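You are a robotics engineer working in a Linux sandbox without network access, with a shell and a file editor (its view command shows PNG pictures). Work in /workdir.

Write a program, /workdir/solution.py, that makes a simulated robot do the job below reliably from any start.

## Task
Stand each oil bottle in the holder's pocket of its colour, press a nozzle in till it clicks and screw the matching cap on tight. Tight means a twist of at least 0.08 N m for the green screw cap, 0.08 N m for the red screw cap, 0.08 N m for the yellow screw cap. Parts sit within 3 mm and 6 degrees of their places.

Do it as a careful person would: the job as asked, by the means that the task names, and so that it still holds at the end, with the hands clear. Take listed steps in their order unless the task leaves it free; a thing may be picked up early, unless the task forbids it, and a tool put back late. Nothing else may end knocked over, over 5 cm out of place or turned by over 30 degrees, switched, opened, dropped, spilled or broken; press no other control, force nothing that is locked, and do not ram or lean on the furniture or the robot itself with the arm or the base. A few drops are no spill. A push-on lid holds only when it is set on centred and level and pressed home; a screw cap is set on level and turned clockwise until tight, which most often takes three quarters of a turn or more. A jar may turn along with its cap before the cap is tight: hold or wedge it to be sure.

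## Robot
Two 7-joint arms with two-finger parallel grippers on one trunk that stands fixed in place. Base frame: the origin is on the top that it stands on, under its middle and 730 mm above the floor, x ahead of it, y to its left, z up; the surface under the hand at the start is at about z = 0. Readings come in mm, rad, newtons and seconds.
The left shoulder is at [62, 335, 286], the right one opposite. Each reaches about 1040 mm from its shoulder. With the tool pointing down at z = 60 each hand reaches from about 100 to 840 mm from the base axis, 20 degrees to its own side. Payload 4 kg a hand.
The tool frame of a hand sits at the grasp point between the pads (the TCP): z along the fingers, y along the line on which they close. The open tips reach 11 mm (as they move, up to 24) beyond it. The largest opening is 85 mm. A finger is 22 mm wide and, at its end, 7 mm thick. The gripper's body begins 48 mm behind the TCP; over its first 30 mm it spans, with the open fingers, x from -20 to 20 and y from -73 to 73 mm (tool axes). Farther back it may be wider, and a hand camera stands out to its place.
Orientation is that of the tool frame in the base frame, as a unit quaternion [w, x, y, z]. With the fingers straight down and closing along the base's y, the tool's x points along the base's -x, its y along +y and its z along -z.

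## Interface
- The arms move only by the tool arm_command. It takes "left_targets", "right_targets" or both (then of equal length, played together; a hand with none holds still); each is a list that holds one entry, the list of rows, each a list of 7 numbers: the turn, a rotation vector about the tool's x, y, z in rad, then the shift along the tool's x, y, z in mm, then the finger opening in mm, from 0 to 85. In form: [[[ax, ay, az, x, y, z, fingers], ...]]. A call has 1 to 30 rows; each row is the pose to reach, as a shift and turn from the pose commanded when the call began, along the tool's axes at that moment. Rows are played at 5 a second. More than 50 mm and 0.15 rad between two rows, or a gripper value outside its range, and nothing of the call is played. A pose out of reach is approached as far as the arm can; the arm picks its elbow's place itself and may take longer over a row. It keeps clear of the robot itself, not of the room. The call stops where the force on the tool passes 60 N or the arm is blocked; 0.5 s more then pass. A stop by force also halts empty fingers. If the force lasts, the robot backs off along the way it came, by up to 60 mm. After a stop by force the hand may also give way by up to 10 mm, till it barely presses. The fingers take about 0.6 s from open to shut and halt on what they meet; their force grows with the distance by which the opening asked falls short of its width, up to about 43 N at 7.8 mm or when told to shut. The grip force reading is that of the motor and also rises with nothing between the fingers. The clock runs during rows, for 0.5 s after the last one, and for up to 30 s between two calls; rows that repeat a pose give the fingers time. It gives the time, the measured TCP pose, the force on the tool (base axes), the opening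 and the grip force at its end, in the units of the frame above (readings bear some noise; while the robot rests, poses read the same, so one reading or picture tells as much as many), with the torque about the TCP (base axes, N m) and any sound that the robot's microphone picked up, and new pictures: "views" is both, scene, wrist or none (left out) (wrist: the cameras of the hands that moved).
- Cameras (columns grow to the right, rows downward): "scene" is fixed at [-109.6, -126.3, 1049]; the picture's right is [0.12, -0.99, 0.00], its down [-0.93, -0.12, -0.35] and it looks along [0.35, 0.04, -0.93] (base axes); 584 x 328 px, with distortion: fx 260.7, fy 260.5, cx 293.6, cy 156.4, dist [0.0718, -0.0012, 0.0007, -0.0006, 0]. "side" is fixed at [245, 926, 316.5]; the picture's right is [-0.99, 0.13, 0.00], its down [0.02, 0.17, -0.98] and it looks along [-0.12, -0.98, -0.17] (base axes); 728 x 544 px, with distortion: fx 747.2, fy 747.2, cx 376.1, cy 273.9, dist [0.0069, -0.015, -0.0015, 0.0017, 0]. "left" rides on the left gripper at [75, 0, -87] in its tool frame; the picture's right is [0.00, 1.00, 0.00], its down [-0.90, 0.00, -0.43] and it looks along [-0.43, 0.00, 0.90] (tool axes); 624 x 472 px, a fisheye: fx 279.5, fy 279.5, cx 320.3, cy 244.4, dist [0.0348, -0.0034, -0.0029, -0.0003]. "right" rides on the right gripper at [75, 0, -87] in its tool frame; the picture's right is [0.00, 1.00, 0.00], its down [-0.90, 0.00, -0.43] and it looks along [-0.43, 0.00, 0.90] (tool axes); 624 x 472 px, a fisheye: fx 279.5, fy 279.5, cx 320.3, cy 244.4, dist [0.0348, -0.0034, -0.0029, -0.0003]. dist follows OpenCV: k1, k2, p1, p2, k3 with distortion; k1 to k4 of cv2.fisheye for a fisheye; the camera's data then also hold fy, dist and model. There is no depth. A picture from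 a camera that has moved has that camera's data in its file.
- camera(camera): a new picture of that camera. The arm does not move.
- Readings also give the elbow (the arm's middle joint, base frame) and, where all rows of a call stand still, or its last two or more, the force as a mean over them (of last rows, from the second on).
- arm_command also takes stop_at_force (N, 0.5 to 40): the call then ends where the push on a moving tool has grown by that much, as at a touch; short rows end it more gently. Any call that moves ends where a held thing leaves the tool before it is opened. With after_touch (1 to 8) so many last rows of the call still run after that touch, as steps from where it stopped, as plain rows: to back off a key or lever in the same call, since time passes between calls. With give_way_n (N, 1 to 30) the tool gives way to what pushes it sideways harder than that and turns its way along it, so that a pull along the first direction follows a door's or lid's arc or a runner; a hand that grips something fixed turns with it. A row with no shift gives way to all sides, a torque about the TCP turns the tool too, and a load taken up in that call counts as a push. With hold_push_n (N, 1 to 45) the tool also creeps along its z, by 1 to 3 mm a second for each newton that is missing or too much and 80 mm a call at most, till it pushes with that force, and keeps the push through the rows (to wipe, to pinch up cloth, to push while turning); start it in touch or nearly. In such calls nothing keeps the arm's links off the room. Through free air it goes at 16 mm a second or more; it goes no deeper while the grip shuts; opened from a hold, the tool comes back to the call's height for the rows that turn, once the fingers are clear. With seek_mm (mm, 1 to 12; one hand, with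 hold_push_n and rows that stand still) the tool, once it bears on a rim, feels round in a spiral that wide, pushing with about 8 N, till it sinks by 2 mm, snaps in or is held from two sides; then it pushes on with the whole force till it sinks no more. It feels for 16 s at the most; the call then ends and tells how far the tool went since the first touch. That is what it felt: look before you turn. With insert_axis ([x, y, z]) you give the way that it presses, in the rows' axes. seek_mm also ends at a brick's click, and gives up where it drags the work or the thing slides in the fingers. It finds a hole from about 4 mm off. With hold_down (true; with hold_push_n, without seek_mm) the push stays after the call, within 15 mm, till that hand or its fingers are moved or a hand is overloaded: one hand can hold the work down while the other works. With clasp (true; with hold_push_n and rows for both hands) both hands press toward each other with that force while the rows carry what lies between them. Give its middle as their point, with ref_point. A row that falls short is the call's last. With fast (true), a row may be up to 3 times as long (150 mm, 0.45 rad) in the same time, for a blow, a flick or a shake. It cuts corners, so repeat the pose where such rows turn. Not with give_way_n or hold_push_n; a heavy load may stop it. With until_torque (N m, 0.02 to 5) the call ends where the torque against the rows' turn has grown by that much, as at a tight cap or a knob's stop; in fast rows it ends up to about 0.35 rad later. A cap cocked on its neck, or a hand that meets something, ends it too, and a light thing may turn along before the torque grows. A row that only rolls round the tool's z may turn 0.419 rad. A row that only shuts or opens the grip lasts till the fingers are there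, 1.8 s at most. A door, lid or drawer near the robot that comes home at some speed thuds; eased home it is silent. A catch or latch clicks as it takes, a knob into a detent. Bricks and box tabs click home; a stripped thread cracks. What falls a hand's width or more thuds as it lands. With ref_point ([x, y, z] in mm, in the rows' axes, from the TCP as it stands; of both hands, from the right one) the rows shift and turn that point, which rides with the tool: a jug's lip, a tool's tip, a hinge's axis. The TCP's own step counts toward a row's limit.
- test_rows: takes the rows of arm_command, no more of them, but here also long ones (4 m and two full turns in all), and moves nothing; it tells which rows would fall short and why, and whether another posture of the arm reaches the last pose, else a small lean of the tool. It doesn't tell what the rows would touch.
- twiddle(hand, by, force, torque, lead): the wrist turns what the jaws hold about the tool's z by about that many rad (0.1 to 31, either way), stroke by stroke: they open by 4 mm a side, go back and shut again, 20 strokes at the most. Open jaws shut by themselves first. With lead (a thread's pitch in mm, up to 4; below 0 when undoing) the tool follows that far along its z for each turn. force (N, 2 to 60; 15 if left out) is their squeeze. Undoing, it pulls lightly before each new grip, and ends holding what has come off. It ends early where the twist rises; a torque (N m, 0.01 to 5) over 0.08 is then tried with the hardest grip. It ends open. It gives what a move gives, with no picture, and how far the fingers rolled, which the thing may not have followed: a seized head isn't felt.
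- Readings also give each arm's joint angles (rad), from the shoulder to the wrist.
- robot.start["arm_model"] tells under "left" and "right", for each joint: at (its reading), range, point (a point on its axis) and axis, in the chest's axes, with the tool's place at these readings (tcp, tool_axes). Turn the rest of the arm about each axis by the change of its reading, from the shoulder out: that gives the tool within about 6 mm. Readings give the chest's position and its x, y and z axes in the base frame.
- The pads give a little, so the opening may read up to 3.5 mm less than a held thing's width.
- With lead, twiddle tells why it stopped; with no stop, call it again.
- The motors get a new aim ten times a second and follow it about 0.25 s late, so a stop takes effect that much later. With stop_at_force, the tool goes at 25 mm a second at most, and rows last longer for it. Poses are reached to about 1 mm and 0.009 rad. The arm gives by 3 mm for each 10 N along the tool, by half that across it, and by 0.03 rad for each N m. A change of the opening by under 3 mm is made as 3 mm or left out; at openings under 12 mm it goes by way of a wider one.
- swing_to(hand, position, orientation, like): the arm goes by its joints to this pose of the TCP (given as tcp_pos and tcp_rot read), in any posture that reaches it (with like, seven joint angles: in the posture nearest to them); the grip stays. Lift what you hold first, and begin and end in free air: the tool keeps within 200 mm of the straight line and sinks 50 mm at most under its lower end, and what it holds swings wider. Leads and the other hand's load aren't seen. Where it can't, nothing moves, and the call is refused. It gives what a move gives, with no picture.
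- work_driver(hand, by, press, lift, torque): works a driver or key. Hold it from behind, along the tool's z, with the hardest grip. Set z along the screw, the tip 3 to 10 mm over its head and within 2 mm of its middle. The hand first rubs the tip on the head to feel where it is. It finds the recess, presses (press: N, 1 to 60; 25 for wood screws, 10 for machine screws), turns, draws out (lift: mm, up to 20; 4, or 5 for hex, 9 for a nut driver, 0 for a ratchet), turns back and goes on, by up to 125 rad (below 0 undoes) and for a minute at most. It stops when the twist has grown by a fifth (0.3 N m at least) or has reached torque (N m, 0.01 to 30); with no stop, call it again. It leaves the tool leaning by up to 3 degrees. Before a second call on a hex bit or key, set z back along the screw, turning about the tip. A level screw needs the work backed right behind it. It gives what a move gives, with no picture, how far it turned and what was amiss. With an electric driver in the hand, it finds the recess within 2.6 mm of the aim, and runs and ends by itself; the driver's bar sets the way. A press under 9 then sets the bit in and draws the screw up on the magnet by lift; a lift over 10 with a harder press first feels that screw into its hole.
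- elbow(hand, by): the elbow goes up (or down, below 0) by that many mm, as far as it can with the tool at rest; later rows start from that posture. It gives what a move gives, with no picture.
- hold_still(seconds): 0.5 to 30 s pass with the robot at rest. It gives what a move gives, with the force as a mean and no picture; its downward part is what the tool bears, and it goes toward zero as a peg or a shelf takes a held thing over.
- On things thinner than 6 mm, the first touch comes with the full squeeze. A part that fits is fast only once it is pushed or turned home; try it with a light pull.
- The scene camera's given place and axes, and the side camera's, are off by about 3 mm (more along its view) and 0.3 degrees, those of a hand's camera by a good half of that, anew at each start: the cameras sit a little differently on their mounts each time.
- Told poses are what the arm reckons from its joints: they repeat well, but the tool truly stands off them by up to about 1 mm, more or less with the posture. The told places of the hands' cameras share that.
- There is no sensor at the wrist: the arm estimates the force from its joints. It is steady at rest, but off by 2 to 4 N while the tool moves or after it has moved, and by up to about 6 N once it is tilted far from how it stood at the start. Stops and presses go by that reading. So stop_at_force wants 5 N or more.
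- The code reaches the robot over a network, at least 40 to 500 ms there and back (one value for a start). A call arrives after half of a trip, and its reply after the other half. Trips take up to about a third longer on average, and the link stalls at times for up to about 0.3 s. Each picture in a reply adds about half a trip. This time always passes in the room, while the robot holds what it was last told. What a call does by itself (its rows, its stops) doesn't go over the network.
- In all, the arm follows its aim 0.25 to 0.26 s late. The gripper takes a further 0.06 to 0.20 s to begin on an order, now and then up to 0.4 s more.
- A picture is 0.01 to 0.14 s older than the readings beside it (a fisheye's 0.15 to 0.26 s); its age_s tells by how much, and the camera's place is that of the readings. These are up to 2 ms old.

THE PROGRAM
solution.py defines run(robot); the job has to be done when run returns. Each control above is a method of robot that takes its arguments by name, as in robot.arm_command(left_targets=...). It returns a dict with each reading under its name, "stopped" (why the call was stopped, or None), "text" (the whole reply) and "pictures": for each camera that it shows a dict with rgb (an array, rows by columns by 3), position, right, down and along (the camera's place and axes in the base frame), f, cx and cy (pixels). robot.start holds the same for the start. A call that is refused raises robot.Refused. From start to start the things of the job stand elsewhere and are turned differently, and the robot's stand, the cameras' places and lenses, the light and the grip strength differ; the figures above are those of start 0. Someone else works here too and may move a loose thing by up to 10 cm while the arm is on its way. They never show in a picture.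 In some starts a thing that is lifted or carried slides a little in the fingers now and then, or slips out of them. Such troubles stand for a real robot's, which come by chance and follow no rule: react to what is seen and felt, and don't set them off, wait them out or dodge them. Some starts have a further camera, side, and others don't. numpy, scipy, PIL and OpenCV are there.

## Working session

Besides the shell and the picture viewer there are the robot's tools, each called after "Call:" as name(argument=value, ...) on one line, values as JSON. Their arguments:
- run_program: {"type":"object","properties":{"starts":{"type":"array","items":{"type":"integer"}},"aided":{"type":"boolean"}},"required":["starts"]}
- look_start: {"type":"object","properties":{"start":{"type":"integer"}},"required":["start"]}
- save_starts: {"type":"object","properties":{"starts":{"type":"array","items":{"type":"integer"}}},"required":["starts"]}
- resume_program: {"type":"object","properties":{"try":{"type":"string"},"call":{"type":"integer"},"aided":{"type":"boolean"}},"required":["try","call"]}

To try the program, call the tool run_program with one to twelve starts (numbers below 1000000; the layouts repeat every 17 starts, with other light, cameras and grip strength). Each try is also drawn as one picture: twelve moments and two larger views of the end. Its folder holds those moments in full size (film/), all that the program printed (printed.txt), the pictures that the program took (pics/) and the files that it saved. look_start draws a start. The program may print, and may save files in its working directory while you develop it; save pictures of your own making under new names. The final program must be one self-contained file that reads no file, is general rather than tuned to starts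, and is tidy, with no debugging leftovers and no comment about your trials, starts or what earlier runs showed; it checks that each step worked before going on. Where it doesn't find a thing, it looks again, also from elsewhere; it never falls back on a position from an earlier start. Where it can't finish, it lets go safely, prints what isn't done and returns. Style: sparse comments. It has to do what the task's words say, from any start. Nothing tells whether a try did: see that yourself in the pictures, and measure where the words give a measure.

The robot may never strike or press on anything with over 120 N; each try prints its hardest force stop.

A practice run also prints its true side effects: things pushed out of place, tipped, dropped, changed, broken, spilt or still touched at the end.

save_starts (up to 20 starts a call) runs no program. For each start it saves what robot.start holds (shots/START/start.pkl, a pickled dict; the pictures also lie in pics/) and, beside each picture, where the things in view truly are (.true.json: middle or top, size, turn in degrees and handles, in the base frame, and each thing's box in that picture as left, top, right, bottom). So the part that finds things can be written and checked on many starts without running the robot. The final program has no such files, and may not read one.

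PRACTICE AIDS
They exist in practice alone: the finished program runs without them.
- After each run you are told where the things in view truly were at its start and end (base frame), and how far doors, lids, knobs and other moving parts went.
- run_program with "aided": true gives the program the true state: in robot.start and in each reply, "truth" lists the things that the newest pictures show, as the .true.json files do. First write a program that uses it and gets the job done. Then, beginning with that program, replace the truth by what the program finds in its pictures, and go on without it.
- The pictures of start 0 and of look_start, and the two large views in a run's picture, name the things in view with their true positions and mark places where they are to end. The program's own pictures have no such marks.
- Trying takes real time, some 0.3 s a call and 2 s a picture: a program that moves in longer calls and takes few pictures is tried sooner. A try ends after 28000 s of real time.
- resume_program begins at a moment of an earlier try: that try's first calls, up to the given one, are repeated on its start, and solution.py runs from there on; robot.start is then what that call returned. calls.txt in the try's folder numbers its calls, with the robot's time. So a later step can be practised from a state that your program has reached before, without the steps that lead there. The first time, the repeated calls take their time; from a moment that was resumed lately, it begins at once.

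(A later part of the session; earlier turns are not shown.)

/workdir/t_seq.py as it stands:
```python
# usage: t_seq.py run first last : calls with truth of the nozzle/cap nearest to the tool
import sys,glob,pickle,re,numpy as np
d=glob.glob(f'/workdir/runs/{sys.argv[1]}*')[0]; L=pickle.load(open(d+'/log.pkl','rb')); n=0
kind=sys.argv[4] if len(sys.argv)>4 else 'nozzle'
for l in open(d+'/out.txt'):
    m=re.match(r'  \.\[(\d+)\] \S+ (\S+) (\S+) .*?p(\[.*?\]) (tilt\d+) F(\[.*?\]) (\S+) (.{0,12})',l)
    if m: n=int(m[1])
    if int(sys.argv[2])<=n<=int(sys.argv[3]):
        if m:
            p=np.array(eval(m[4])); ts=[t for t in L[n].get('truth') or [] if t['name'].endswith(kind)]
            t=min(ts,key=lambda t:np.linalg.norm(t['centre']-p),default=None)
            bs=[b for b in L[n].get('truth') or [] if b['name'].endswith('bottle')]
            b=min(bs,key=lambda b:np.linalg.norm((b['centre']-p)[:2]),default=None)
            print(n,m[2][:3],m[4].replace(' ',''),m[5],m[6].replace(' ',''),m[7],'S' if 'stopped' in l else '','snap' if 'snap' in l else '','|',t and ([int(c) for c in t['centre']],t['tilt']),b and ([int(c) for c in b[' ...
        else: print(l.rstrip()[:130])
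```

```bash
cd /workdir && cat src/g_plan.py src/h_eyes.py
```

```text
# ---------------------------------------------------------------- planning

SAFE_HEIGHT = 160.0
STANDOFF = {"bottle": 70.0, "cap": 55.0, "nozzle": 55.0}
SLIDE = 22.0
SWIVELS = (0.0, 0.4, -0.4, 0.8, -0.8, 1.2, -1.2)
# Along the axis of each part: the stretch that the pads can hold, and how low they may reach for it to go home.
GRIP_ZONE = {"bottle": (20, 86, 64), "cap": (0, 38, 9), "nozzle": (8, 18, 9)}

Grip = namedtuple("Grip", "T tool width cost direct")
Pick = namedtuple("Pick", "cost hand grip opening q way high", defaults=(None, None))
Plan = namedtuple("Plan", "thing pick goal path target")


def back(T, by):
    return T @ pose((0, 0, -by))


def closing_frames(thing):
    """The part's pose, turned about its axis so that its y is a line on which the jaws may close."""
    if thing.kind == "bottle":
        frames = [(thing.T @ pose(R=turn(k * np.pi / 2 * Z)), 46.0 if k % 2 else 28.0, 2.0 * (k % 2)) for k in range(4)]
        return [(T, width, cost + 5 * abs(T[2, 1])) for T, width, cost in frames if abs(T[2, 1]) < 0.72]
    width = 28.0 if thing.kind == "cap" else 18.0
    if abs(thing.axis[2]) > 0.96:
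        return [(thing.T @ pose(R=turn(a * DEG * Z)), width, 0.0) for a in range(0, 360, 15)]
    level = pose(thing.T[:3, 3], frame(np.cross(Z, thing.axis), thing.axis))
    rolls = (0, 15, -15, 30, -30) if thing.kind == "cap" else (0, 12, -12)
    return [(level @ pose(R=turn((roll + half) * DEG * Z)), width, abs(roll) / 8)
            for roll in rolls for half in (0, 180)]


def grips(thing, floor):
    """Ways to hold a part that rests at the height floor."""
    low, high, limit = GRIP_ZONE[thing.kind]
    for T, width, cost in closing_frames(thing):
        tip, balls = tip_reach(width), hand_balls(width + 6)
        corners = np.array([(11, 0, tip), (-11, 0, tip), (-11, 0, tip - 37), (11, 0, tip - 37)])
        edge = np.linspace(corners, np.roll(corners, 1, 0), 60).reshape(-1, 3)
        for lean in range(-170, 181, 10):
            R = turn(lean * DEG * Y) @ downward()
            if (T[:3, :3] @ R)[2, 2] > -0.25:
                continue
            across, _, along = (edge @ R.T).T
            side, depth = -1 if lean > 0 else 1, 11.0 if thing.kind != "cap" else 11 + abs(np.sin(lean * DEG))
            shift = side * (depth - (side * across).max())
            if abs(T[2, 0]) > 0.5:
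                room = (apply(T @ pose((shift, 0, 0), R), balls[:, :3])[:, 2] - balls[:, 3]).min() - floor - 1.8
                shift, depth = shift + min(room, 0) / -T[2, 0], depth + min(room, 0) / abs(T[2, 0])
            if depth < 3.5:
                continue
            held = along[np.abs(across + shift) < 0.5]
            over_neck = along[np.abs(across + shift) < (5.5 if thing.kind == "nozzle" else 99)]
            for rise, direct in ((limit - over_neck.min(), True), ((low + high - held.min() - held.max()) / 2, False)):
                contact = min(high, held.max() + rise) - max(low, held.min() + rise)
                if contact > 4 and (abs(lean) <= 80 if direct else thing.kind != "bottle" or not thing.upright):
                    tool = T @ pose((shift, 0, rise), R)
                    effort = cost + 8 / contact + 6 * (1 + tool[2, 2])
                    yield Grip(thing.T if thing.kind == "bottle" else T, tool, width, effort, direct)


def rough_grips(thing, floor, fineness):
    """Ways to hold a small lying part askew, which will do to get it out of a corner."""
    points = apply(thing.T, np.vstack(SHAPES[thing.kind])) - thing.centre
    for skew in range(0, 360, 15):
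        y = turn(skew * DEG * Z) @ unit(thing.axis * (1, 1, 0))
        width, middle = float(np.ceil(np.ptp(points @ y) / 2) * 2), ((points @ y).min() + (points @ y).max()) / 2
        for lean, offset in itertools.product(np.arange(-45, 46, 15 / fineness), np.arange(-6, 7, 6 / fineness ** 2)):
            R = frame(y, -Z) @ turn(lean * DEG * Y)
            tip = np.append(thing.centre[:2], floor + 1.6 + 11 * abs(R[2, 0])) + middle * y + offset * np.cross(y, Z)
            across, _, along = (thing.centre - tip) @ R
            if abs(across) < 9 and along < -2.5:
                cost = 7 + 3 * abs(np.sin(2 * skew * DEG)) + abs(across) / 6 + 6 * (1 + R[2, 2])
                yield Grip(thing.T, back(pose(tip, R), tip_reach(width)), width, cost, False)


class Planner:
    """Finds grips, postures and paths that keep clear of everything known."""

    def __init__(self, body, scene):
        self.body, self.scene = body, scene
        self.last_hand, self.failed, self.taken = None, [], []
        self.for_hand = {hand: body.own_solids(hand, parked=True)[0] for hand in HANDS}
        self.for_links = {hand: body.own_solids(hand, parked=True)[1] for hand in HANDS}

    def has_failed(self, hand, tool):
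        gaps = [apart(tool, pick.grip.tool) for pick in self.failed if pick.hand == hand]
        return any(distance < 20 and angle < 0.33 for distance, angle in gaps)

    def postures(self, hand, tools, solids):
        """For each tool pose and swivel, the joint angles and what they cost; the cost is inf where they won't do."""
        arm = self.body.arms[hand]
        q = np.stack([arm.solve(tools, swivel) for swivel in SWIVELS], 1)
        cost, slack = np.full(q.shape[:2], np.inf), arm.slack(q)
        good = (slack > 0.08) & (q[..., 3] > 0.4)
        if good.any():
            gap = arm.link_clearance(q[good], solids + self.for_links[hand])
            cost[good] = np.where(gap > 12, 30 / np.maximum(gap, 1) + 0.25 / slack[good], np.inf)
        return q, cost + np.abs(SWIVELS) + 0.5 * (hand != self.last_hand)

    def follows(self, hand, q, poses, solids):
        """The posture at the end of a path, or None if the arm can't go along it."""
        arm = self.body.arms[hand]
        postures = arm.follow(q, poses)
        if postures is not None and arm.link_clearance(postures, solids + self.for_links[hand]).min() > 8:
            return postures[-1]

    def gaps(self, hand, tools, opening, solids, offsets=(pose(),), shifts=(0 * Z,)):
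        """Least gap of the hand at each of the tools, moved by offsets in its own axes and by shifts."""
        poses = np.stack([tools @ offset + np.pad(np.reshape(shift, (3, 1)), ((0, 1), (3, 0)))
                          for offset in offsets for shift in shifts])
        gaps = hand_clearance(poses.reshape(-1, 4, 4), hand_balls(opening), solids + self.for_hand[hand], 12)
        gaps = gaps.reshape(len(poses), -1).min(0)
        return gaps - 99 * (gaps < 0)

    def way_up(self, hand, T, opening, solids):
        """A direction in which the hand can leave for the safe height, and its pose there."""
        balls = hand_balls(opening)
        rise = max(SAFE_HEIGHT + 25 - (apply(T, balls[:, :3])[:, 2] - balls[:, 3]).min(), 1.0)
        ways = [Z, unit(Z - T[:3, 2]), -T[:3, 2]] + [unit(2 * Z + heading(a)) for a in np.arange(8) * np.pi / 4]
        least = min(self.gaps(hand, T[None], opening, solids)[0] - 1, 8)
        for way in ways:
            high = moved(T, way / max(way[2], 0.4) * rise)
            gaps = self.gaps(hand, between(T, high, 15), opening, solids)
            if way[2] > 0.4 and gaps.min() > least and gaps[-1] > 11:
                yield way / way[2], high

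    def picks(self, thing, direct):
        """Ways to take a part from where it is, the easiest first."""
        floor = lowest(thing.kind, thing.T)
        options = [g for g in grips(thing, floor) if g.direct or not direct]
        if direct or thing.kind == "bottle" or abs(thing.axis[2]) > 0.5:
            return self.rate(thing, options)
        picks = self.rate(thing, options + list(rough_grips(thing, floor, 1)))
        return picks if len(picks) > 30 else self.rate(thing, options + list(rough_grips(thing, floor, 2)))

    def rate(self, thing, options):
        """Those of the grips that a hand can take, the easiest first."""
        solids, standoff, picks = self.scene.solids(thing), STANDOFF[thing.kind], []
        for hand, width in itertools.product(HANDS, {g.width for g in options}):
            same = [g for g in options if g.width == width and not self.has_failed(hand, g.tool)]
            if not same:
                continue
            tools = np.array([g.tool for g in same])
            q, cost = self.postures(hand, tools, solids)
            index = np.flatnonzero(np.isfinite(cost).any(1))
            if len(index):
                shut = self.gaps(hand, tools[index], width, solids, shifts=(0 * Z, 10 * Z, 20 * Z))
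                offsets = [back(pose(), d) for d in np.linspace(0, standoff, 5)]
                plays = np.array([9.0, 6.0, 3.5])
                gaps = np.array([np.minimum(shut, self.gaps(hand, tools[index], width + 2 * play, solids, offsets))
                                 for play in plays])
                risk = np.where(gaps > 1.0, 12 / np.maximum(gaps, 1) + 10 / plays[:, None], np.inf)
                for i, risk, play in zip(index, risk.min(0), plays[risk.argmin(0)]):
                    picks += [Pick(same[i].cost + risk + cost[i, k], hand, same[i], width + 2 * play, q[i, k])
                              for k in np.argsort(cost[i])[:3] if np.isfinite(risk + cost[i, k])]
        return sorted(picks, key=lambda pick: pick.cost)

    def approach(self, thing, pick):
        """Completes a pick with the way down to it; also gives the posture at the grip."""
        solids, before = self.scene.solids(thing), back(pick.grip.tool, STANDOFF[thing.kind])
        q = self.follows(pick.hand, pick.q, [pick.grip.tool], solids)
        for way, high in self.way_up(pick.hand, before, pick.opening, solids + thing.solids()) if q is not None else ():
            top = self.follows(pick.hand, q, through([pick.grip.tool, before, high], 40), solids)
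            if top is not None:
                return pick._replace(way=way, high=high, q=top), q
        return None, None

    def drops(self, thing, pick, goals, hover, solids):
        """What it costs to let go of the part at each of the goals."""
        grip = pick.grip
        tools = goals @ inverse(grip.T) @ grip.tool
        cost = self.postures(pick.hand, tools, solids)[1].min(1)
        good = np.isfinite(cost)
        if good.any():
            descent = np.linspace(0, hover, 3)[:, None] * Z
            retreat = [back(pose(), d) for d in np.linspace(0, STANDOFF[thing.kind], 4)]
            gaps = np.minimum(self.gaps(pick.hand, tools[good], grip.width, solids, shifts=descent),
                              self.gaps(pick.hand, tools[good], grip.width + 12, solids, offsets=retreat))
            table = hand_clearance(tools[good], hand_balls(grip.width), [])
            cost[good] += np.where((gaps > 4) & (table > 1.2), 30 / np.maximum(gaps, 1), np.inf)
        spin = length(turn_vector(grip.tool[:3, :3].T @ tools[:, :3, :3]))
        return cost + 6 * (1 + tools[:, 2, 2]) + 0.7 * spin

    def carry(self, thing, pick, q, goal, hover):
        """Tool poses that take a part from just over where it was picked to hover above its goal, or None."""
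        hand, grip, width, solids = pick.hand, pick.grip, pick.grip.width, self.scene.solids(thing)
        held = inverse(grip.tool) @ grip.T
        start, end = back(grip.tool, STANDOFF[thing.kind]), goal @ inverse(held)
        q = self.follows(hand, q, [moved(grip.tool, 15 * Z), start], solids)
        if q is None:
            return None
        over = moved(end, hover * Z)
        balls = np.vstack([hand_balls(width), thing_balls(thing.kind, held)])
        slid = [thing_balls(thing.kind, back(held, by)) for by in (0, SLIDE)[:1 + (thing.kind == "bottle")]]
        roomy = np.vstack([hand_balls(width), np.vstack(slid) + (0, 0, 0, 8)])
        around = solids + self.for_hand[hand]
        aside = unit(np.cross(Z, over[:3, 3] - start[:3, 3]))
        tries = 0
        for rise, detour in sorted(itertools.product((0, 45, 90, 135, 190, 250), (0, 70, -70, 150, -150)),
                                   key=lambda o: o[0] + 0.4 * abs(o[1])):
            a = moved(start, pick.way * rise)
            b = moved(over, Z * max(12, a[2, 3] - over[2, 3]))
            middle = pose((a[:3, 3] + b[:3, 3]) / 2 + detour * aside,
                          a[:3, :3] @ turn(turn_vector(a[:3, :3].T @ b[:3, :3]) / 2))
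            if hand_clearance(through([a, middle, b], 12, 0.05), roomy, around).min() < 9:
                continue
            if hand_clearance(through([start, a], 12), balls, around).min() < 1:
                continue
            path = through([start, a, middle, b, over], 30, 0.12)
            if self.follows(hand, q, [*path, end, back(end, STANDOFF[thing.kind])], solids) is not None:
                return path
            tries += 1
            if tries > 2:
                break

    def transfer(self, thing, picks, goals_for, hover, target=None, accept=None, patience=25):
        """The easiest plan that takes a part to one of the goals that goals_for gives for a grip."""
        solids = self.scene.solids(thing)
        if target in self.scene.bottles:
            solids = self.scene.solids(thing, target, *self.scene.riders(target)) + target.solids()[:1]
        options, known = [], {}
        for pick in picks:
            key = pick.hand, id(pick.grip)
            if len(options) > 40 and pick.cost > picks[0].cost + 4:
                break
            if key not in known:
                goals = np.array(goals_for(pick.grip))
                known[key] = goals, self.drops(thing, pick, goals, hover, solids)
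            goals, costs = known[key]
            options += [(pick.cost + costs[k] + 0.5 * n, pick, goals[k])
                        for n, k in enumerate(np.argsort(costs)[:8]) if np.isfinite(costs[k])]
        approaches, failures = {}, {}
        while options and patience:
            _, pick, goal = options.pop(int(np.argmin([cost + failures.get(id(p.grip), 0) for cost, p, _ in options])))
            if id(pick) not in approaches:
                approaches[id(pick)] = self.approach(thing, pick)
            full, q = approaches[id(pick)]
            failures[id(pick.grip)] = failures.get(id(pick.grip), 0) + 0.7
            if full is not None:
                patience -= 1
                path = self.carry(thing, full, q, goal, hover)
                if path is not None and (accept is None or accept(goal)):
                    return Plan(thing, full, goal, path, target)

    def target(self, thing):
        """What takes a part, or None if that isn't ready for it."""
        scene = self.scene
        if thing.kind == "bottle":
            return scene.holder
        if thing.kind == "nozzle":
            return next((b for b in scene.bottles if b.done and not scene.riders(b)), None)
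        bottle = scene.bottles[COLOURS.index(thing.colour)]
        return bottle if any(nozzle.done for nozzle in scene.riders(bottle)) else None

    def home(self, thing, target):
        """A plan that takes a part to its place in one go."""
        if thing.kind == "bottle":
            seat, hover = self.scene.pocket(thing.colour), HOLDER_HEIGHT - POCKET_FLOOR + 14 + SLIDE
        else:
            rise, hover = (CAP_LOOSE, 44.0) if thing.kind == "cap" else (NOZZLE_HOME, 22.0)
            seat = target.T @ pose(rise * Z)
        goals = [seat @ pose(R=turn(spin * DEG * Z)) for spin in range(0, 360, 180 if thing.kind == "bottle" else 15)]
        return self.transfer(thing, self.picks(thing, True), lambda grip: goals, hover, target)

    def from_above(self, bottle, level, opening):
        """A hand and its posture well above a bottle, from which it can go down to a level and turn freely."""
        body, solids = self.body, self.scene.solids(bottle, *self.scene.riders(bottle))
        tools = np.array([pose(np.append(bottle.centre[:2], level), downward(a * DEG)) for a in range(0, 360, 30)])
        options = []
        for hand in HANDS:
            q, cost = self.postures(hand, tools, solids)
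            cost += 0.3 * np.abs(q - body.joints(hand)).max(-1) + np.abs(q[..., 6]) / 2
            cost += length(bottle.centre - body.arms[hand].shoulder) / 150
            cost += 40 / np.maximum(self.gaps(hand, tools, opening, solids), 0.1)[:, None]
            options += [(cost[i, k], hand, tools[i], q[i, k]) for i, k in np.argwhere(np.isfinite(cost))]
        for _, hand, tool, q in sorted(options, key=lambda option: option[0])[:12]:
            high = pose(np.append(tool[:2, 3], SAFE_HEIGHT + 65), tool[:3, :3])
            q = self.follows(hand, q, [tool, *between(tool, high)], solids)
            if q is not None:
                return hand, q
        raise Trouble(f"no hand can reach the top of the {bottle}")

    def free_places(self, thing):
        """Roomy places on the table, not far from a part and from the holder."""
        scene = self.scene
        points = np.array([[(x, y, 12.0)] for y in range(-400, 500, 20) for x in range(120, 640, 20)])
        solids = scene.solids(thing) + MAST + scene.posts + [rod(p, p + 40 * Z, 60) for p in self.taken]
        tall = [s for s in solids if s.corners()[:, 2].max() > 90]
        room = np.minimum(clearance(points, 0, solids, 75), clearance(points + 70 * Z, 0, tall, 200) / 1.6)
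        points = points[:, 0]
        worth = room - 0.04 * length(points - thing.centre) - 0.06 * length(points - scene.holder.centre)
        worth[(room < 32) | (length(points - thing.centre) < 25) | ~scene.on_table(points)] = -np.inf
        places = []
        while len(places) < 4 and np.isfinite(worth.max()):
            places.append(points[worth.argmax()])
            worth[length(points - places[-1]) < 90] = -np.inf
        return places

    def aside(self, thing, handy):
        """A plan that puts a part down elsewhere, at a pose that handy approves of."""
        places, before = self.free_places(thing), thing.T

        def goals(grip):
            rests = [np.eye(3)]
            if abs(thing.axis[2]) < 0.5:
                rests = [grip.T[:3, :3]] + rests * (thing.kind == "bottle")
            elif not thing.upright:
                rests += [turn(side * np.pi / 2 * Y) for side in (1, -1)]
            return [resting(thing.kind, place, turn(a * DEG * Z) @ R)
                    for place in places for R in rests for a in range(0, 360, 30)]

        def accept(goal):
            thing.T = goal
            try:
                return handy(thing)
            finally:
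                thing.T = before

        return self.transfer(thing, self.picks(thing, False), goals, 50.0, accept=accept) if places else None


# ---------------------------------------------------------------- looking about

class Scout:
    """Takes pictures, and takes the empty hands to where they are needed."""

    def __init__(self, body, scene, planner):
        self.body, self.scene, self.planner = body, scene, planner
        self.first_views = {camera: [] for camera in ("scene", *HANDS)}
        self.tints, self.errors, self.visited = {}, {}, []

    def view(self, camera, picture):
        body, screens = self.body, MAST[:3]
        for hand, arm in body.arms.items():
            links = arm.link_solids(body.joints(hand), body.opening[hand])
            own = links[:2] + finger_solids(body.tool(hand), min(body.width(hand), OPEN))
            screens = screens + arm.column + (own if hand == camera else links)
        view = View(picture, body.tool(camera) if camera in HANDS else None, screens)
        first, fresh = self.first_views[camera], [view]
        if len(first) < 5 and (camera == "scene" or body.width(camera) > OPEN - 1) or not first:
            first.append(view)
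            fresh, self.tints[camera] = first, table_tint(first)
            if camera in HANDS:
                self.errors[camera] = camera_error(first) if body.width(camera) > OPEN - 1 else np.zeros(3)
        for each in fresh:
            each.gauge(self.tints[camera], self.scene.solids())
            if camera in HANDS:
                each.eye = each.told + each.tool[:3, :3] @ self.errors[camera]
        return view

    def picture(self, camera):
        self.body.call("hold_still", seconds=0.5)
        return self.view(camera, self.body.call("camera", camera=camera)["pictures"][camera])

    def look(self, camera):
        view = self.picture(camera)
        self.scene.follow(view)
        return view

    def ceiling(self):
        """The height above which nothing that is unknown or that someone has moved can stand."""
        tall = self.scene.fixtures[:2]
        return 275.0 if any(thing in self.scene.missing() for thing in tall) else SAFE_HEIGHT - 25

    def rise(self, hand):
        body, solids = self.body, self.scene.solids(self.scene.held)
        T, balls = body.aim[hand], hand_balls(body.opening[hand])
        if hand_clearance(T[None], balls, [], -self.ceiling())[0] > 20:
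            return
        ways = [way for way, _ in self.planner.way_up(hand, T, body.opening[hand], solids)] or [-T[:3, 2], Z]
        lift = self.ceiling() + 45 - (apply(T, balls[:, :3])[:, 2] - balls[:, 3]).min()
        for way in ways:
            goal = moved(T, way / max(way[2], 0.4) * lift)
            if body.can_follow(hand, between(T, goal)) or way is ways[-1]:
                body.go(hand, goal)
                return

    def travel(self, hand, q):
        """Parks the other arm and swings this one, both above everything."""
        solids = self.scene.solids(self.scene.held) + [slab(self.ceiling())]
        for each in HANDS:
            self.rise(each)
        self.body.park(other_hand(hand), solids)
        self.body.swing(hand, q, solids)
        self.planner.last_hand = hand

    def park(self):
        for hand in HANDS:
            self.rise(hand)
        for hand in sorted(HANDS, key=lambda hand: hand != self.planner.last_hand):
            self.body.park(hand, self.scene.solids() + [slab(self.ceiling())])

    def visit(self, points, weights, facing=None, without=None):
        """Takes a picture from where the points show best, and, where given, from the sides that they face."""
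        body, planner, solids = self.body, self.planner, self.scene.solids()
        heights = (330,) if self.ceiling() > 200 else (195, 260, 330)
        tools = np.array([pose(p, downward(a * np.pi / 4)) for a in range(8)
                          for p in itertools.product(range(90, 760, 70), range(-450, 560, 70), heights)])
        cameras = tools @ CAMERA_IN_TOOL

        def worth(cameras):
            rays = points - cameras[:, None, :3, 3]
            value = weights * ramp(280 / length(rays), 0.4, 0.75 if len(points) > 50 else 1.3)
            if facing is not None:
                value = value * ramp(-(unit(rays) * facing).sum(-1), 0.2, 0.65)
            x, y, z = np.moveaxis(unit(rays) @ cameras[:, :3, :3], -1, 0)
            return value * (z > 0.6) * (y > -0.7) * (y < np.where(np.abs(x) < 0.22, 0.45, 0.1))

        value = worth(cameras).sum(1)
        for eye in self.visited[-6:]:
            value *= 0.3 + 0.7 * ramp(length(cameras[:, :3, 3] - eye), 40, 160)
        index = np.argsort(-value)[:500]
        options = []
        for hand in HANDS:
            q, cost = planner.postures(hand, tools[index], solids + [slab(self.ceiling())])
            cost += 0.3 * np.abs(q - body.joints(hand)).max(-1)
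            clear = np.isfinite(cost).any(1) & (planner.gaps(hand, tools[index], OPEN, solids) > 25)
            for i in np.flatnonzero(clear)[:40]:
                k, view, j = np.nanargmin(cost[i]), copy.copy(self.first_views[hand][0]), index[i]
                view.eye, view.R = cameras[j, :3, 3], cameras[j, :3, :3].T
                view.screens = MAST[:3] + finger_solids(tools[j], OPEN) + self.scene.posts
                each = worth(cameras[j, None])[0]
                share = each @ view.sees(points, self.scene.solids(without)) / max(each.sum(), 1e-9)
                options.append((value[j] * share / (12 + cost[i, k]), hand, j, q[i, k]))
        for _, hand, j, q in sorted(options, key=lambda option: -option[0])[:5]:
            q = planner.follows(hand, q, [tools[j]], solids)
            if q is not None:
                self.visited.append(cameras[j, :3, 3])
                self.rise(hand)
                if body.opening[hand] < OPEN:
                    body.jaws(hand, OPEN)
                self.travel(hand, q)
                return self.look(hand)
        raise Trouble("no place to look from")

    def search(self, views, looks=10):
        """Looks from more and more places until all things are found."""
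        scene, points = self.scene, TABLE_POINTS[::7] + 12 * Z
        for look in range(looks + 1):
            scene.find(views, thorough=look > 2)
            missing = scene.missing()
            if look >= 5:
                for thing in set(missing) & set(scene.fixtures) - {scene.holder}:
                    thing.absent = True
            if not missing or look == looks:
                return
            middle = (300, 0, 0) if scene.holder.T is None else scene.holder.centre
            centres = [middle if thing.last is None else thing.last[:3, 3] for thing in missing]
            spread = [300 if thing.last is None else 110 + 40 * look for thing in missing]
            weights = sum(np.exp(-0.5 * (length(points - c) / s) ** 2) for c, s in zip(centres, spread))
            weights *= clearance(points[:, None], 0, scene.solids()) > 0
            for view in views:
                shown = view.sees(points, scene.solids()) * ramp(view.scale(points), 0.4, 0.65)
                weights *= 1 - 0.85 * shown * view.trust
            views = views + [self.visit(points, weights)]

    def survey(self):
        scene = self.scene
        for hand in HANDS:
            self.view(hand, self.body.robot.start["pictures"][hand])
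        self.park()
        views = [self.picture(camera) for camera in ("scene", *HANDS)]
        self.search(views)
        views = [view for first in self.first_views.values() for view in first]
        for _ in range(9 * (scene.holder.T is not None)):
            scene.read_labels(views)
            if scene.pockets:
                break
            sides = np.array([(x, y, 20) for x in (-POCKET_PITCH, 0, POCKET_PITCH) for y in (-38, 38)])
            points, facing = apply(scene.holder.T, sides), np.sign(sides[:, 1:2]) * scene.holder.T[:3, 1]
            shown = sum(view.sees(points, scene.solids()) * view.scale(points)
                        * ramp((unit(view.eye - points) * facing).sum(1), 0, 1) for view in views)
            near = (facing * points).sum(1) < 0
            views.append(self.visit(points, (1 + near) / (0.3 + shown), facing))

    def inspect(self, thing):
        """Has a closer look at a part as long as it isn't plain which way it points."""
        for _ in range(4):
            if thing.T is None or thing.looks > 2:
                return
            if thing.kind == "cap" and thing.evidence < 0.7:
                facing = np.array([-thing.axis, thing.axis])
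                target = thing.centre + 22 * facing, np.ones(2), facing
            elif thing.doubts or max([view.scale(thing.centre) for view in thing.views], default=0) < 0.6:
                target = thing.centre[None], np.ones(1)
            else:
                return
            thing.looks += 1
            self.visit(*target, without=thing)
```

```bash
cd /workdir && cat runs/027_start118/out.txt | tail -30; python3 t_seq.py 027_start118 0 60 nozzle 2>&1 | tail -50
```

```text
  .[6] t444.3 arm_command right  p[240.2, 7.4, 149.7] tilt81 F[1.4, -1.0, 10.7] w17.6/42.5  
  .[7] t445.8 arm_command right  p[240.6, 7.0, 149.5] tilt81 F[0.7, 0.5, 15.3] w17.6/43.1  
  .[8] t447.2 arm_command right  p[240.4, 7.2, 148.8] tilt81 F[-0.7, -2.3, 19.2] w17.6/43.1  
  .[9] t448.7 arm_command right  p[240.5, 7.2, 148.3] tilt81 F[-2.0, -2.2, 22.0] w17.6/43.0  
  .[10] t450.1 arm_command right  p[240.6, 7.1, 147.5] tilt82 F[-2.4, -1.7, 26.7] w17.6/42.9  
  .[11] t451.2 arm_command right  p[240.1, 6.2, 148.0] tilt80 F[-0.2, -0.4, 3.6] w17.6/42.9  
  # push 2.7 False
  .[12] t452.9 arm_command right  p[239.7, 6.3, 147.5] tilt80 F[-0.2, -0.6, 2.7] w30.4/0.2  
  .[13] t454.6 arm_command right  p[192.5, 33.1, 157.9] tilt80 F[0.2, -1.0, 2.8] w30.4/0.0  
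  .[16] t458.6 arm_command right  p[193.2, 32.8, 268.6] tilt80 F[0.3, -1.5, 2.8] w30.4/0.1  
  .[17] t462.2 swing_to right  p[259.0, -4.4, 226.3] tilt0 F[0.8, 0.9, 0.2] w30.4/0.2 dq 0.01  
  .[18] t464.1 arm_command right  p[258.9, -4.5, 224.7] tilt0 F[0.8, 0.4, 0.7] w45.1/0.0  
  .[21] t467.9 arm_command right  p[258.8, -4.7, 225.0] tilt0 F[0.7, -0.4, 1.1] w11.2/0.1  
  .[22] t469.3 arm_command right  p[258.8, -4.0, 188.7] tilt0 F[1.7, -1.0, 1.1] w11.2/0.0  
  .[23] t471.9 arm_command right {'stop_at_force': 6} p[259.2, -3.6, 164.7] tilt0 F[0.4, -1.2, 1.1] w11.2/0.1 stopped in row 9 (right hand): the force on the tool changed by as muc 
  # lower 3.4
  .[24] t473.3 arm_command right  p[259.4, -3.5, 164.5] tilt0 F[0.3, -1.4, 4.4] w11.7/0.4  
  .[25] t474.8 arm_command right  p[259.5, -3.7, 164.4] tilt0 F[0.0, -1.6, 9.3] w11.7/0.4  
  .[26] t476.2 arm_command right  p[259.7, -2.9, 164.3] tilt0 F[0.4, -3.1, 13.8] w11.7/0.6  
  .[27] t477.6 arm_command right  p[259.2, -3.5, 164.1] tilt0 F[-0.1, -3.6, 18.5] w11.7/0.3  
  .[28] t479.0 arm_command right  p[259.3, -3.2, 164.1] tilt0 F[-0.6, -4.3, 22.7] w11.7/0.4  
  .[29] t480.5 arm_command right  p[259.5, -3.2, 163.9] tilt0 F[-1.1, -4.4, 28.9] w11.7/1.0  
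  .[30] t481.9 arm_command right  p[259.4, -3.0, 160.2] tilt0 F[-0.4, -4.1, 25.1] w11.7/0.7  {'heard': 'snap'}
  .[31] t483.4 arm_command right  p[259.5, -3.5, 159.8] tilt0 F[-1.1, -5.0, 29.2] w11.7/0.8  
  .[32] t484.9 arm_command right  p[259.4, -3.8, 159.6] tilt1 F[-1.7, -5.0, 32.9] w11.7/0.9  
  .[33] t486.3 arm_command right  p[259.3, -3.7, 159.5] tilt0 F[-2.7, -7.0, 38.0] w12.1/1.5  
  .[34] t487.3 arm_command right  p[259.6, -3.7, 160.0] tilt0 F[0.5, -0.8, 5.3] w11.7/0.4  
  # push 5.2 True
  .[35] t488.9 arm_command right  p[258.8, -4.8, 196.5] tilt0 F[0.6, -1.2, 1.3] w11.2/0.0  
done True True
3 arm [239.6,6.5,165.0] tilt80 [0.5,-0.3,3.0] w17.6/43.0   | ([259, -5, 153], 0) ([259, -4, 67], 0)
4 arm [240.6,7.3,150.2] tilt80 [0.2,-0.7,1.4] w17.6/42.9 S  | ([260, -4, 138], 0) ([260, -4, 67], 0)
  # lower 6.7
5 arm [240.9,7.4,149.7] tilt80 [0.8,-1.2,5.7] w17.6/42.5   | ([260, -4, 138], 0) ([260, -4, 67], 0)
6 arm [240.2,7.4,149.7] tilt81 [1.4,-1.0,10.7] w17.6/42.5   | ([260, -4, 138], 1) ([260, -4, 67], 0)
7 arm [240.6,7.0,149.5] tilt81 [0.7,0.5,15.3] w17.6/43.1   | ([260, -4, 138], 1) ([260, -4, 67], 0)
8 arm [240.4,7.2,148.8] tilt81 [-0.7,-2.3,19.2] w17.6/43.1   | ([260, -4, 137], 1) ([260, -4, 67], 0)
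9 arm [240.5,7.2,148.3] tilt81 [-2.0,-2.2,22.0] w17.6/43.0   | ([260, -4, 137], 1) ([260, -4, 67], 0)
10 arm [240.6,7.1,147.5] tilt82 [-2.4,-1.7,26.7] w17.6/42.9   | ([260, -4, 136], 2) ([260, -4, 67], 0)
11 arm [240.1,6.2,148.0] tilt80 [-0.2,-0.4,3.6] w17.6/42.9   | ([260, -5, 136], 1) ([259, -5, 67], 0)
  # push 2.7 False
12 arm [239.7,6.3,147.5] tilt80 [-0.2,-0.6,2.7] w30.4/0.2   | ([259, -4, 136], 1) ([259, -5, 67], 0)
13 arm [192.5,33.1,157.9] tilt80 [0.2,-1.0,2.8] w30.4/0.0   | ([259, -4, 136], 1) ([259, -5, 67], 0)
16 arm [193.2,32.8,268.6] tilt80 [0.3,-1.5,2.8] w30.4/0.1   | ([259, -4, 136], 1) ([259, -5, 67], 0)
17 swi [259.0,-4.4,226.3] tilt0 [0.8,0.9,0.2] w30.4/0.2   | ([259, -4, 136], 1) ([259, -5, 67], 0)
18 arm [258.9,-4.5,224.7] tilt0 [0.8,0.4,0.7] w45.1/0.0   | ([259, -4, 136], 1) ([259, -5, 67], 0)
21 arm [258.8,-4.7,225.0] tilt0 [0.7,-0.4,1.1] w11.2/0.1   | ([259, -4, 136], 1) ([259, -5, 67], 0)
22 arm [258.8,-4.0,188.7] tilt0 [1.7,-1.0,1.1] w11.2/0.0   | ([259, -4, 136], 1) ([259, -5, 67], 0)
23 arm [259.2,-3.6,164.7] tilt0 [0.4,-1.2,1.1] w11.2/0.1 S  | ([259, -4, 136], 1) ([259, -5, 67], 0)
  # lower 3.4
24 arm [259.4,-3.5,164.5] tilt0 [0.3,-1.4,4.4] w11.7/0.4   | ([259, -4, 136], 1) ([259, -5, 67], 0)
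25 arm [259.5,-3.7,164.4] tilt0 [0.0,-1.6,9.3] w11.7/0.4   | ([260, -4, 136], 1) ([259, -5, 67], 0)
26 arm [259.7,-2.9,164.3] tilt0 [0.4,-3.1,13.8] w11.7/0.6   | ([260, -4, 136], 1) ([259, -4, 67], 0)
27 arm [259.2,-3.5,164.1] tilt0 [-0.1,-3.6,18.5] w11.7/0.3   | ([259, -4, 136], 1) ([259, -4, 67], 0)
28 arm [259.3,-3.2,164.1] tilt0 [-0.6,-4.3,22.7] w11.7/0.4   | ([259, -4, 136], 1) ([259, -4, 67], 0)
29 arm [259.5,-3.2,163.9] tilt0 [-1.1,-4.4,28.9] w11.7/1.0   | ([260, -4, 136], 1) ([259, -4, 67], 0)
30 arm [259.4,-3.0,160.2] tilt0 [-0.4,-4.1,25.1] w11.7/0.7  snap | ([260, -4, 132], 2) ([259, -4, 67], 0)
31 arm [259.5,-3.5,159.8] tilt0 [-1.1,-5.0,29.2] w11.7/0.8   | ([260, -4, 132], 1) ([259, -4, 67], 0)
32 arm [259.4,-3.8,159.6] tilt1 [-1.7,-5.0,32.9] w11.7/0.9   | ([259, -4, 132], 0) ([259, -4, 67], 0)
33 arm [259.3,-3.7,159.5] tilt0 [-2.7,-7.0,38.0] w12.1/1.5   | ([260, -4, 132], 0) ([259, -4, 67], 0)
34 arm [259.6,-3.7,160.0] tilt0 [0.5,-0.8,5.3] w11.7/0.4   | ([260, -4, 132], 0) ([259, -4, 67], 0)
  # push 5.2 True
35 arm [258.8,-4.8,196.5] tilt0 [0.6,-1.2,1.3] w11.2/0.0   | ([260, -4, 132], 0) ([260, -4, 67], 0)
done True True
```

Call:
resume_program(try="026_start102", call=103, aided=true)

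```text
start 102: the program ran to its end; ended at 276 s after 36 calls; force stops 0; side effects: none; picture: runs/028_start102/film.png
truly, at the start (base frame, mm): amla oil bottle middle [332.0, 322.0, 59.0], turned 144.0 degrees; hibiscus oil bottle middle [184.0, 268.0, 59.0], turned -3.0 degrees; sesame oil bottle middle [296.0, 65.0, 59.0], turned 18.0 degrees; white nozzle middle [63.0, -244.0, 9.0], turned 95.0 degrees; green screw cap middle [52.0, -82.0, 14.0], turned -163.0 degrees; white nozzle middle [85.0, 61.0, 9.0], turned 142.0 degrees; red screw cap middle [377.0, -260.0, 14.0], turned 72.0 degrees; white nozzle middle [182.0, -147.0, 9.0], turned 169.0 degrees; yellow screw cap middle [87.0, -176.0, 14.0], turned -114.0 degrees; leaflet middle [453.0, -2.0, 133.0], turned -95.0 degrees; nozzle stand middle [255.0, -235.0, 7.0], turned -90.0 degrees; spare carton middle [300.0, -550.0, 100.0], turned -83.0 degrees
truly, at the end (base frame, mm): amla oil bottle middle [210.0, 115.0, 67.0], turned 90.0 degrees; hibiscus oil bottle middle [209.0, 30.0, 67.0], turned -90.0 degrees; sesame oil bottle middle [210.0, -55.0, 67.0], turned 89.0 degrees; white nozzle middle [63.0, -244.0, 9.0], turned 95.0 degrees; green screw cap middle [52.0, -82.0, 14.0], turned -163.0 degrees; white nozzle middle [85.0, 61.0, 9.0], turned 142.0 degrees; red screw cap middle [377.0, -260.0, 14.0], turned 72.0 degrees; white nozzle middle [210.0, 115.0, 132.0], turned 45.0 degrees; yellow screw cap middle [87.0, -176.0, 14.0], turned -114.0 degrees; leaflet middle [453.0, -2.0, 133.0], turned -95.0 degrees; spare carton middle [300.0, -550.0, 100.0], turned -83.0 degrees; nozzle stand middle [255.0, -235.0, 7.0], turned -90.0 degrees
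done True True | real 199
```

Call:
resume_program(try="026_start118", call=263, aided=true)

```text
start 118: the program ran to its end; ended at 700 s after 117 calls; force stops 1, the hardest at 60 N; side effects: none; picture: runs/029_start118/film.png
truly, at the start (base frame, mm): amla oil bottle middle [241.0, 328.0, 59.0], turned 47.0 degrees; hibiscus oil bottle middle [357.0, 221.0, 59.0], turned -63.0 degrees; sesame oil bottle middle [90.0, 187.0, 59.0], turned -118.0 degrees; white nozzle middle [177.0, -86.0, 9.0], turned -2.0 degrees; green screw cap middle [192.0, -32.0, 14.0], turned -93.0 degrees; white nozzle middle [372.0, -119.0, 9.0], turned 8.0 degrees; red screw cap middle [138.0, -180.0, 14.0], turned 106.0 degrees; white nozzle middle [178.0, 101.0, 9.0], turned -100.0 degrees; yellow screw cap middle [116.0, 98.0, 14.0], turned -100.0 degrees; leaflet middle [542.0, 27.0, 133.0], turned -82.0 degrees; nozzle stand middle [305.0, -185.0, 7.0], turned -90.0 degrees
truly, at the end (base frame, mm): amla oil bottle middle [261.0, 165.0, 67.0], turned 90.0 degrees; hibiscus oil bottle middle [260.0, 79.0, 67.0], turned -90.0 degrees; sesame oil bottle middle [260.0, -4.0, 67.0], turned -90.0 degrees; white nozzle middle [261.0, 165.0, 132.0], turned 34.0 degrees; green screw cap middle [179.0, 34.0, 14.0], turned 19.0 degrees; white nozzle middle [260.0, 79.0, 132.0], turned -155.0 degrees; red screw cap middle [138.0, -180.0, 14.0], turned 106.0 degrees; white nozzle middle [260.0, -4.0, 132.0], turned 162.0 degrees; yellow screw cap middle [116.0, 98.0, 14.0], turned -100.0 degrees; nozzle stand middle [305.0, -185.0, 7.0], turned -90.0 degrees; leaflet middle [542.0, 27.0, 133.0], turned -82.0 degrees
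the nozzle on the yellow bottle is not yet home | the nozzle on the yellow bottle is not yet home | the nozzle on the yellow bottle is not yet home | done False False | real 248
```

Call:
resume_program(try="026_start102", call=156, aided=true)

```text
start 102: the program ran to its end; ended at 333 s after 25 calls; force stops 0; side effects: ho sesame nozzle is still touched; picture: runs/030_start102/film.png
truly, at the start (base frame, mm): amla oil bottle middle [332.0, 322.0, 59.0], turned 144.0 degrees; hibiscus oil bottle middle [184.0, 268.0, 59.0], turned -3.0 degrees; sesame oil bottle middle [296.0, 65.0, 59.0], turned 18.0 degrees; white nozzle middle [63.0, -244.0, 9.0], turned 95.0 degrees; green screw cap middle [52.0, -82.0, 14.0], turned -163.0 degrees; white nozzle middle [85.0, 61.0, 9.0], turned 142.0 degrees; red screw cap middle [377.0, -260.0, 14.0], turned 72.0 degrees; white nozzle middle [182.0, -147.0, 9.0], turned 169.0 degrees; yellow screw cap middle [87.0, -176.0, 14.0], turned -114.0 degrees; leaflet middle [453.0, -2.0, 133.0], turned -95.0 degrees; nozzle stand middle [255.0, -235.0, 7.0], turned -90.0 degrees; spare carton middle [300.0, -550.0, 100.0], turned -83.0 degrees
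truly, at the end (base frame, mm): amla oil bottle middle [210.0, 116.0, 104.0], turned 91.0 degrees; hibiscus oil bottle middle [209.0, 30.0, 67.0], turned -90.0 degrees; sesame oil bottle middle [210.0, -55.0, 67.0], turned 89.0 degrees; white nozzle middle [63.0, -244.0, 9.0], turned 95.0 degrees; green screw cap middle [52.0, -82.0, 14.0], turned -163.0 degrees; white nozzle middle [85.0, 61.0, 9.0], turned 142.0 degrees; red screw cap middle [377.0, -260.0, 14.0], turned 72.0 degrees; white nozzle middle [211.0, 118.0, 170.0], turned 45.0 degrees; yellow screw cap middle [87.0, -176.0, 14.0], turned -114.0 degrees; leaflet middle [453.0, -2.0, 133.0], turned -95.0 degrees; spare carton middle [300.0, -550.0, 100.0], turned -83.0 degrees; nozzle stand middle [255.0, -235.0, 7.0], turned -90.0 degrees
done True True | real 108
```

```bash
cd /workdir; python3 t_seq.py 030_start102 0 60 nozzle 2>&1 | tail -40; echo; python3 t_seq.py 029_start118 0 50 nozzle 2>&1 | tail -70
```

```text
3 swi [209.6,116.5,225.0] tilt0 [0.3,1.3,0.2] w11.2/0.1   | ([212, 117, 135], 11) ([210, 116, 67], 0)
4 arm [209.5,116.6,224.9] tilt0 [0.4,1.2,0.0] w45.2/0.0   | ([212, 117, 135], 11) ([210, 116, 67], 0)
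7 arm [209.5,116.6,224.9] tilt0 [0.3,1.2,0.1] w11.2/0.2   | ([212, 117, 135], 11) ([210, 116, 67], 0)
8 arm [209.6,116.4,188.8] tilt0 [0.2,-0.4,1.7] w11.2/0.0   | ([212, 117, 135], 11) ([210, 116, 67], 0)
9 arm [210.5,115.9,171.0] tilt0 [1.1,0.8,2.0] w11.2/0.2 S  | ([212, 117, 135], 12) ([210, 116, 67], 0)
10 arm [210.7,115.2,171.3] tilt0 [1.4,0.4,2.1] w11.2/0.0 S  | ([212, 117, 135], 12) ([210, 116, 67], 0)
  # lower 10.0
11 arm [209.8,117.2,173.7] tilt1 [1.7,0.4,0.4] w11.2/0.1   | ([212, 117, 135], 12) ([210, 116, 67], 0)
12 arm [209.8,117.2,173.7] tilt1 [1.7,0.6,0.3] w27.9/0.1   | ([212, 117, 135], 12) ([210, 116, 67], 0)
13 arm [209.4,117.0,166.5] tilt1 [1.5,0.6,0.7] w27.9/0.1   | ([212, 117, 135], 12) ([210, 116, 67], 0)
  # lower -0.3
14 arm [209.4,117.0,166.5] tilt1 [1.5,0.7,1.0] w11.2/0.0   | ([210, 117, 135], 12) ([209, 116, 67], 1)
15 arm [209.7,116.8,163.0] tilt1 [0.5,0.0,-0.3] w12.7/19.5 S  | ([211, 118, 136], 12) ([209, 116, 68], 0)
  # lower 1.7
16 arm [210.1,116.2,162.3] tilt1 [0.6,0.7,3.5] w12.7/19.2   | ([211, 117, 135], 11) ([210, 116, 67], 0)
17 arm [209.9,116.1,162.3] tilt1 [1.1,0.9,8.8] w12.7/19.3   | ([211, 117, 135], 11) ([210, 116, 67], 0)
18 arm [210.3,116.2,162.3] tilt1 [1.2,0.9,13.7] w12.7/19.2   | ([212, 117, 135], 11) ([210, 116, 67], 0)
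19 arm [210.3,116.2,162.2] tilt1 [-0.2,1.9,19.3] w12.7/19.1   | ([212, 117, 135], 11) ([210, 116, 67], 0)
20 arm [210.1,116.2,162.1] tilt1 [0.7,2.4,26.2] w12.7/19.7   | ([212, 117, 135], 11) ([210, 116, 67], 0)
21 arm [209.7,115.6,159.7] tilt1 [-0.5,-0.4,25.7] w12.7/19.6   | ([211, 117, 133], 9) ([210, 116, 67], 0)
22 arm [209.7,115.7,159.6] tilt1 [-0.4,-1.9,27.0] w12.7/19.6  snap | ([211, 117, 133], 9) ([210, 116, 67], 0)
23 arm [210.1,115.6,159.5] tilt1 [-2.1,-1.2,32.8] w12.7/19.3   | ([212, 117, 133], 9) ([210, 116, 67], 0)
24 arm [210.1,115.7,159.7] tilt1 [0.7,0.2,3.1] w12.7/19.5   | ([212, 117, 133], 9) ([210, 116, 67], 1)
  # push 3.5 True
25 arm [209.7,115.9,197.5] tilt0 [0.6,0.3,-1.0] w12.7/18.6   | ([211, 118, 170], 8) ([210, 116, 105], 0)
done True True

3 swi [260.1,-5.4,225.3] tilt0 [0.5,-1.8,0.6] w11.2/0.0   | ([260, -5, 132], 2) ([260, -5, 67], 0)
4 arm [260.1,-5.3,225.4] tilt0 [0.5,-1.8,0.6] w45.1/0.0   | ([260, -5, 132], 2) ([260, -5, 67], 0)
7 arm [260.1,-5.3,225.4] tilt0 [0.6,-1.7,0.6] w11.2/0.1   | ([260, -5, 132], 2) ([260, -5, 67], 0)
8 arm [260.0,-4.8,189.2] tilt0 [0.8,-1.0,1.5] w11.2/0.0   | ([260, -5, 132], 2) ([260, -5, 67], 0)
9 arm [260.0,-4.4,160.9] tilt0 [0.9,-0.1,1.8] w11.2/0.2 S  | ([260, -6, 132], 2) ([260, -5, 67], 0)
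  # lower -0.4
10 arm [260.2,-4.2,160.6] tilt0 [1.5,0.0,4.9] w11.7/0.2   | ([260, -5, 132], 2) ([260, -5, 67], 0)
11 arm [260.2,-4.2,160.5] tilt0 [0.9,-0.8,8.7] w11.7/0.7   | ([260, -5, 132], 1) ([260, -5, 67], 0)
12 arm [260.4,-4.5,160.3] tilt0 [0.2,-1.8,13.1] w11.7/0.3   | ([260, -5, 132], 1) ([260, -5, 67], 0)
13 arm [260.5,-4.3,160.3] tilt0 [-0.3,-2.4,17.6] w11.7/0.0   | ([260, -5, 132], 1) ([260, -5, 67], 0)
14 arm [260.3,-4.0,160.1] tilt0 [0.4,-3.5,21.9] w11.7/0.0   | ([260, -5, 132], 1) ([260, -5, 67], 0)
15 arm [260.3,-4.0,160.0] tilt0 [0.4,-3.1,25.6] w11.7/0.9   | ([260, -5, 132], 1) ([260, -5, 67], 0)
16 arm [260.2,-3.9,159.7] tilt0 [-0.1,-4.4,30.3] w11.7/0.8   | ([260, -5, 132], 0) ([260, -5, 67], 0)
17 arm [260.2,-4.0,159.6] tilt1 [-0.2,-4.2,34.6] w11.7/1.6   | ([260, -5, 132], 0) ([260, -5, 67], 0)
18 arm [260.3,-4.0,159.5] tilt1 [-0.8,-5.1,39.0] w12.1/1.5   | ([260, -5, 132], 0) ([260, -5, 67], 0)
19 arm [261.1,-3.7,159.8] tilt1 [0.1,-6.2,44.9] w7.7/27.3   | ([261, -5, 132], 0) ([261, -5, 67], 0)
20 arm [261.0,-3.7,159.5] tilt1 [-0.4,-8.4,49.5] w11.2/4.3   | ([261, -5, 132], 0) ([261, -5, 67], 0)
21 arm [261.0,-3.7,159.5] tilt1 [-0.7,-7.3,52.8] w11.7/5.0   | ([261, -5, 132], 0) ([261, -5, 67], 0)
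22 arm [260.9,-4.7,160.0] tilt0 [0.7,-0.7,2.4] w14.1/0.0 S  | ([260, -4, 132], 0) ([260, -4, 67], 0)
  # push 1.4 False
23 arm [260.6,-4.9,196.8] tilt0 [0.6,-0.2,0.6] w11.2/0.1   | ([261, -4, 132], 0) ([261, -5, 67], 0)
24 swi [259.6,-6.0,225.8] tilt0 [-0.1,-1.0,1.2] w11.2/0.1   | ([261, -4, 132], 0) ([261, -5, 67], 0)
25 arm [259.5,-5.8,225.8] tilt0 [-0.1,-1.1,1.1] w45.1/0.1   | ([261, -4, 132], 0) ([261, -5, 67], 0)
28 arm [259.5,-5.8,225.7] tilt0 [-0.1,-1.0,1.1] w45.1/0.0   | ([261, -4, 132], 0) ([261, -5, 67], 0)
29 arm [259.8,-5.3,187.5] tilt0 [0.5,0.2,1.2] w45.1/0.1   | ([261, -4, 132], 0) ([261, -5, 67], 0)
30 arm [260.1,-4.9,155.6] tilt0 [-1.5,-0.6,0.4] w45.1/0.0   | ([261, -4, 132], 0) ([261, -5, 67], 0)
  # lower 0.1
31 arm [260.2,-4.9,155.6] tilt0 [0.5,-1.0,0.9] w45.1/0.2   | ([261, -4, 132], 0) ([261, -5, 67], 0)
32 arm [260.2,-5.0,155.5] tilt0 [0.4,-0.7,1.0] w17.6/43.5   | ([260, -5, 132], 0) ([260, -5, 67], 0)
33 arm [260.2,-5.0,155.5] tilt0 [0.3,-0.8,0.8] w38.5/0.0   | ([261, -4, 132], 0) ([261, -5, 67], 0)
  # pinch 17.6
34 arm [260.2,-4.8,156.0] tilt0 [0.3,0.0,1.4] w38.5/0.1   | ([261, -4, 132], 0) ([261, -5, 67], 0)
35 arm [260.3,-4.9,155.8] tilt0 [0.2,0.1,1.5] w17.6/42.9   | ([261, -5, 132], 0) ([261, -5, 67], 0)
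36 arm [260.3,-4.9,155.8] tilt0 [0.1,-0.1,1.5] w38.5/0.1   | ([261, -5, 132], 0) ([261, -5, 67], 0)
  # pinch 17.6
37 arm [259.8,-4.8,155.8] tilt0 [1.1,0.3,1.3] w38.5/0.0   | ([261, -5, 132], 0) ([261, -5, 67], 0)
38 arm [259.6,-4.7,155.7] tilt0 [0.8,0.1,1.3] w17.6/42.8   | ([260, -4, 132], 0) ([260, -4, 67], 0)
39 arm [259.6,-4.8,155.7] tilt0 [1.0,0.3,1.3] w38.5/0.1   | ([261, -5, 132], 0) ([261, -5, 67], 0)
  # pinch 17.6
the nozzle on the yellow bottle is not yet home
40 arm [259.1,-5.0,202.9] tilt0 [-0.1,-0.5,0.7] w38.5/0.0   | ([261, -5, 132], 0) ([261, -5, 67], 0)
41 swi [259.3,-5.9,225.2] tilt0 [1.3,0.3,0.7] w38.5/0.0   | ([261, -5, 132], 0) ([261, -5, 67], 0)
42 arm [259.4,-5.9,224.8] tilt0 [1.1,0.4,0.6] w45.5/0.0   | ([261, -5, 132], 0) ([261, -5, 67], 0)
45 arm [259.4,-5.9,224.8] tilt0 [1.2,0.3,0.6] w10.3/0.1   | ([261, -5, 132], 0) ([261, -5, 67], 0)
46 arm [259.5,-5.1,189.2] tilt0 [1.2,-1.0,1.2] w10.3/0.0   | ([261, -5, 132], 0) ([261, -5, 67], 0)
47 arm [260.3,-5.3,160.3] tilt0 [0.6,-1.0,2.4] w10.3/0.3 S  | ([261, -5, 132], 0) ([261, -5, 67], 0)
  # lower -1.0
48 arm [260.3,-5.2,160.2] tilt0 [0.2,-1.7,6.0] w10.3/0.0   | ([261, -4, 132], 0) ([261, -5, 67], 0)
49 arm [260.5,-4.9,160.2] tilt0 [-0.4,-2.3,10.3] w10.3/0.1   | ([261, -4, 132], 0) ([261, -4, 67], 0)
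50 arm [260.3,-5.1,160.1] tilt0 [0.2,-3.0,13.7] w10.3/0.2   | ([261, -4, 132], 0) ([261, -4, 67], 0)
```

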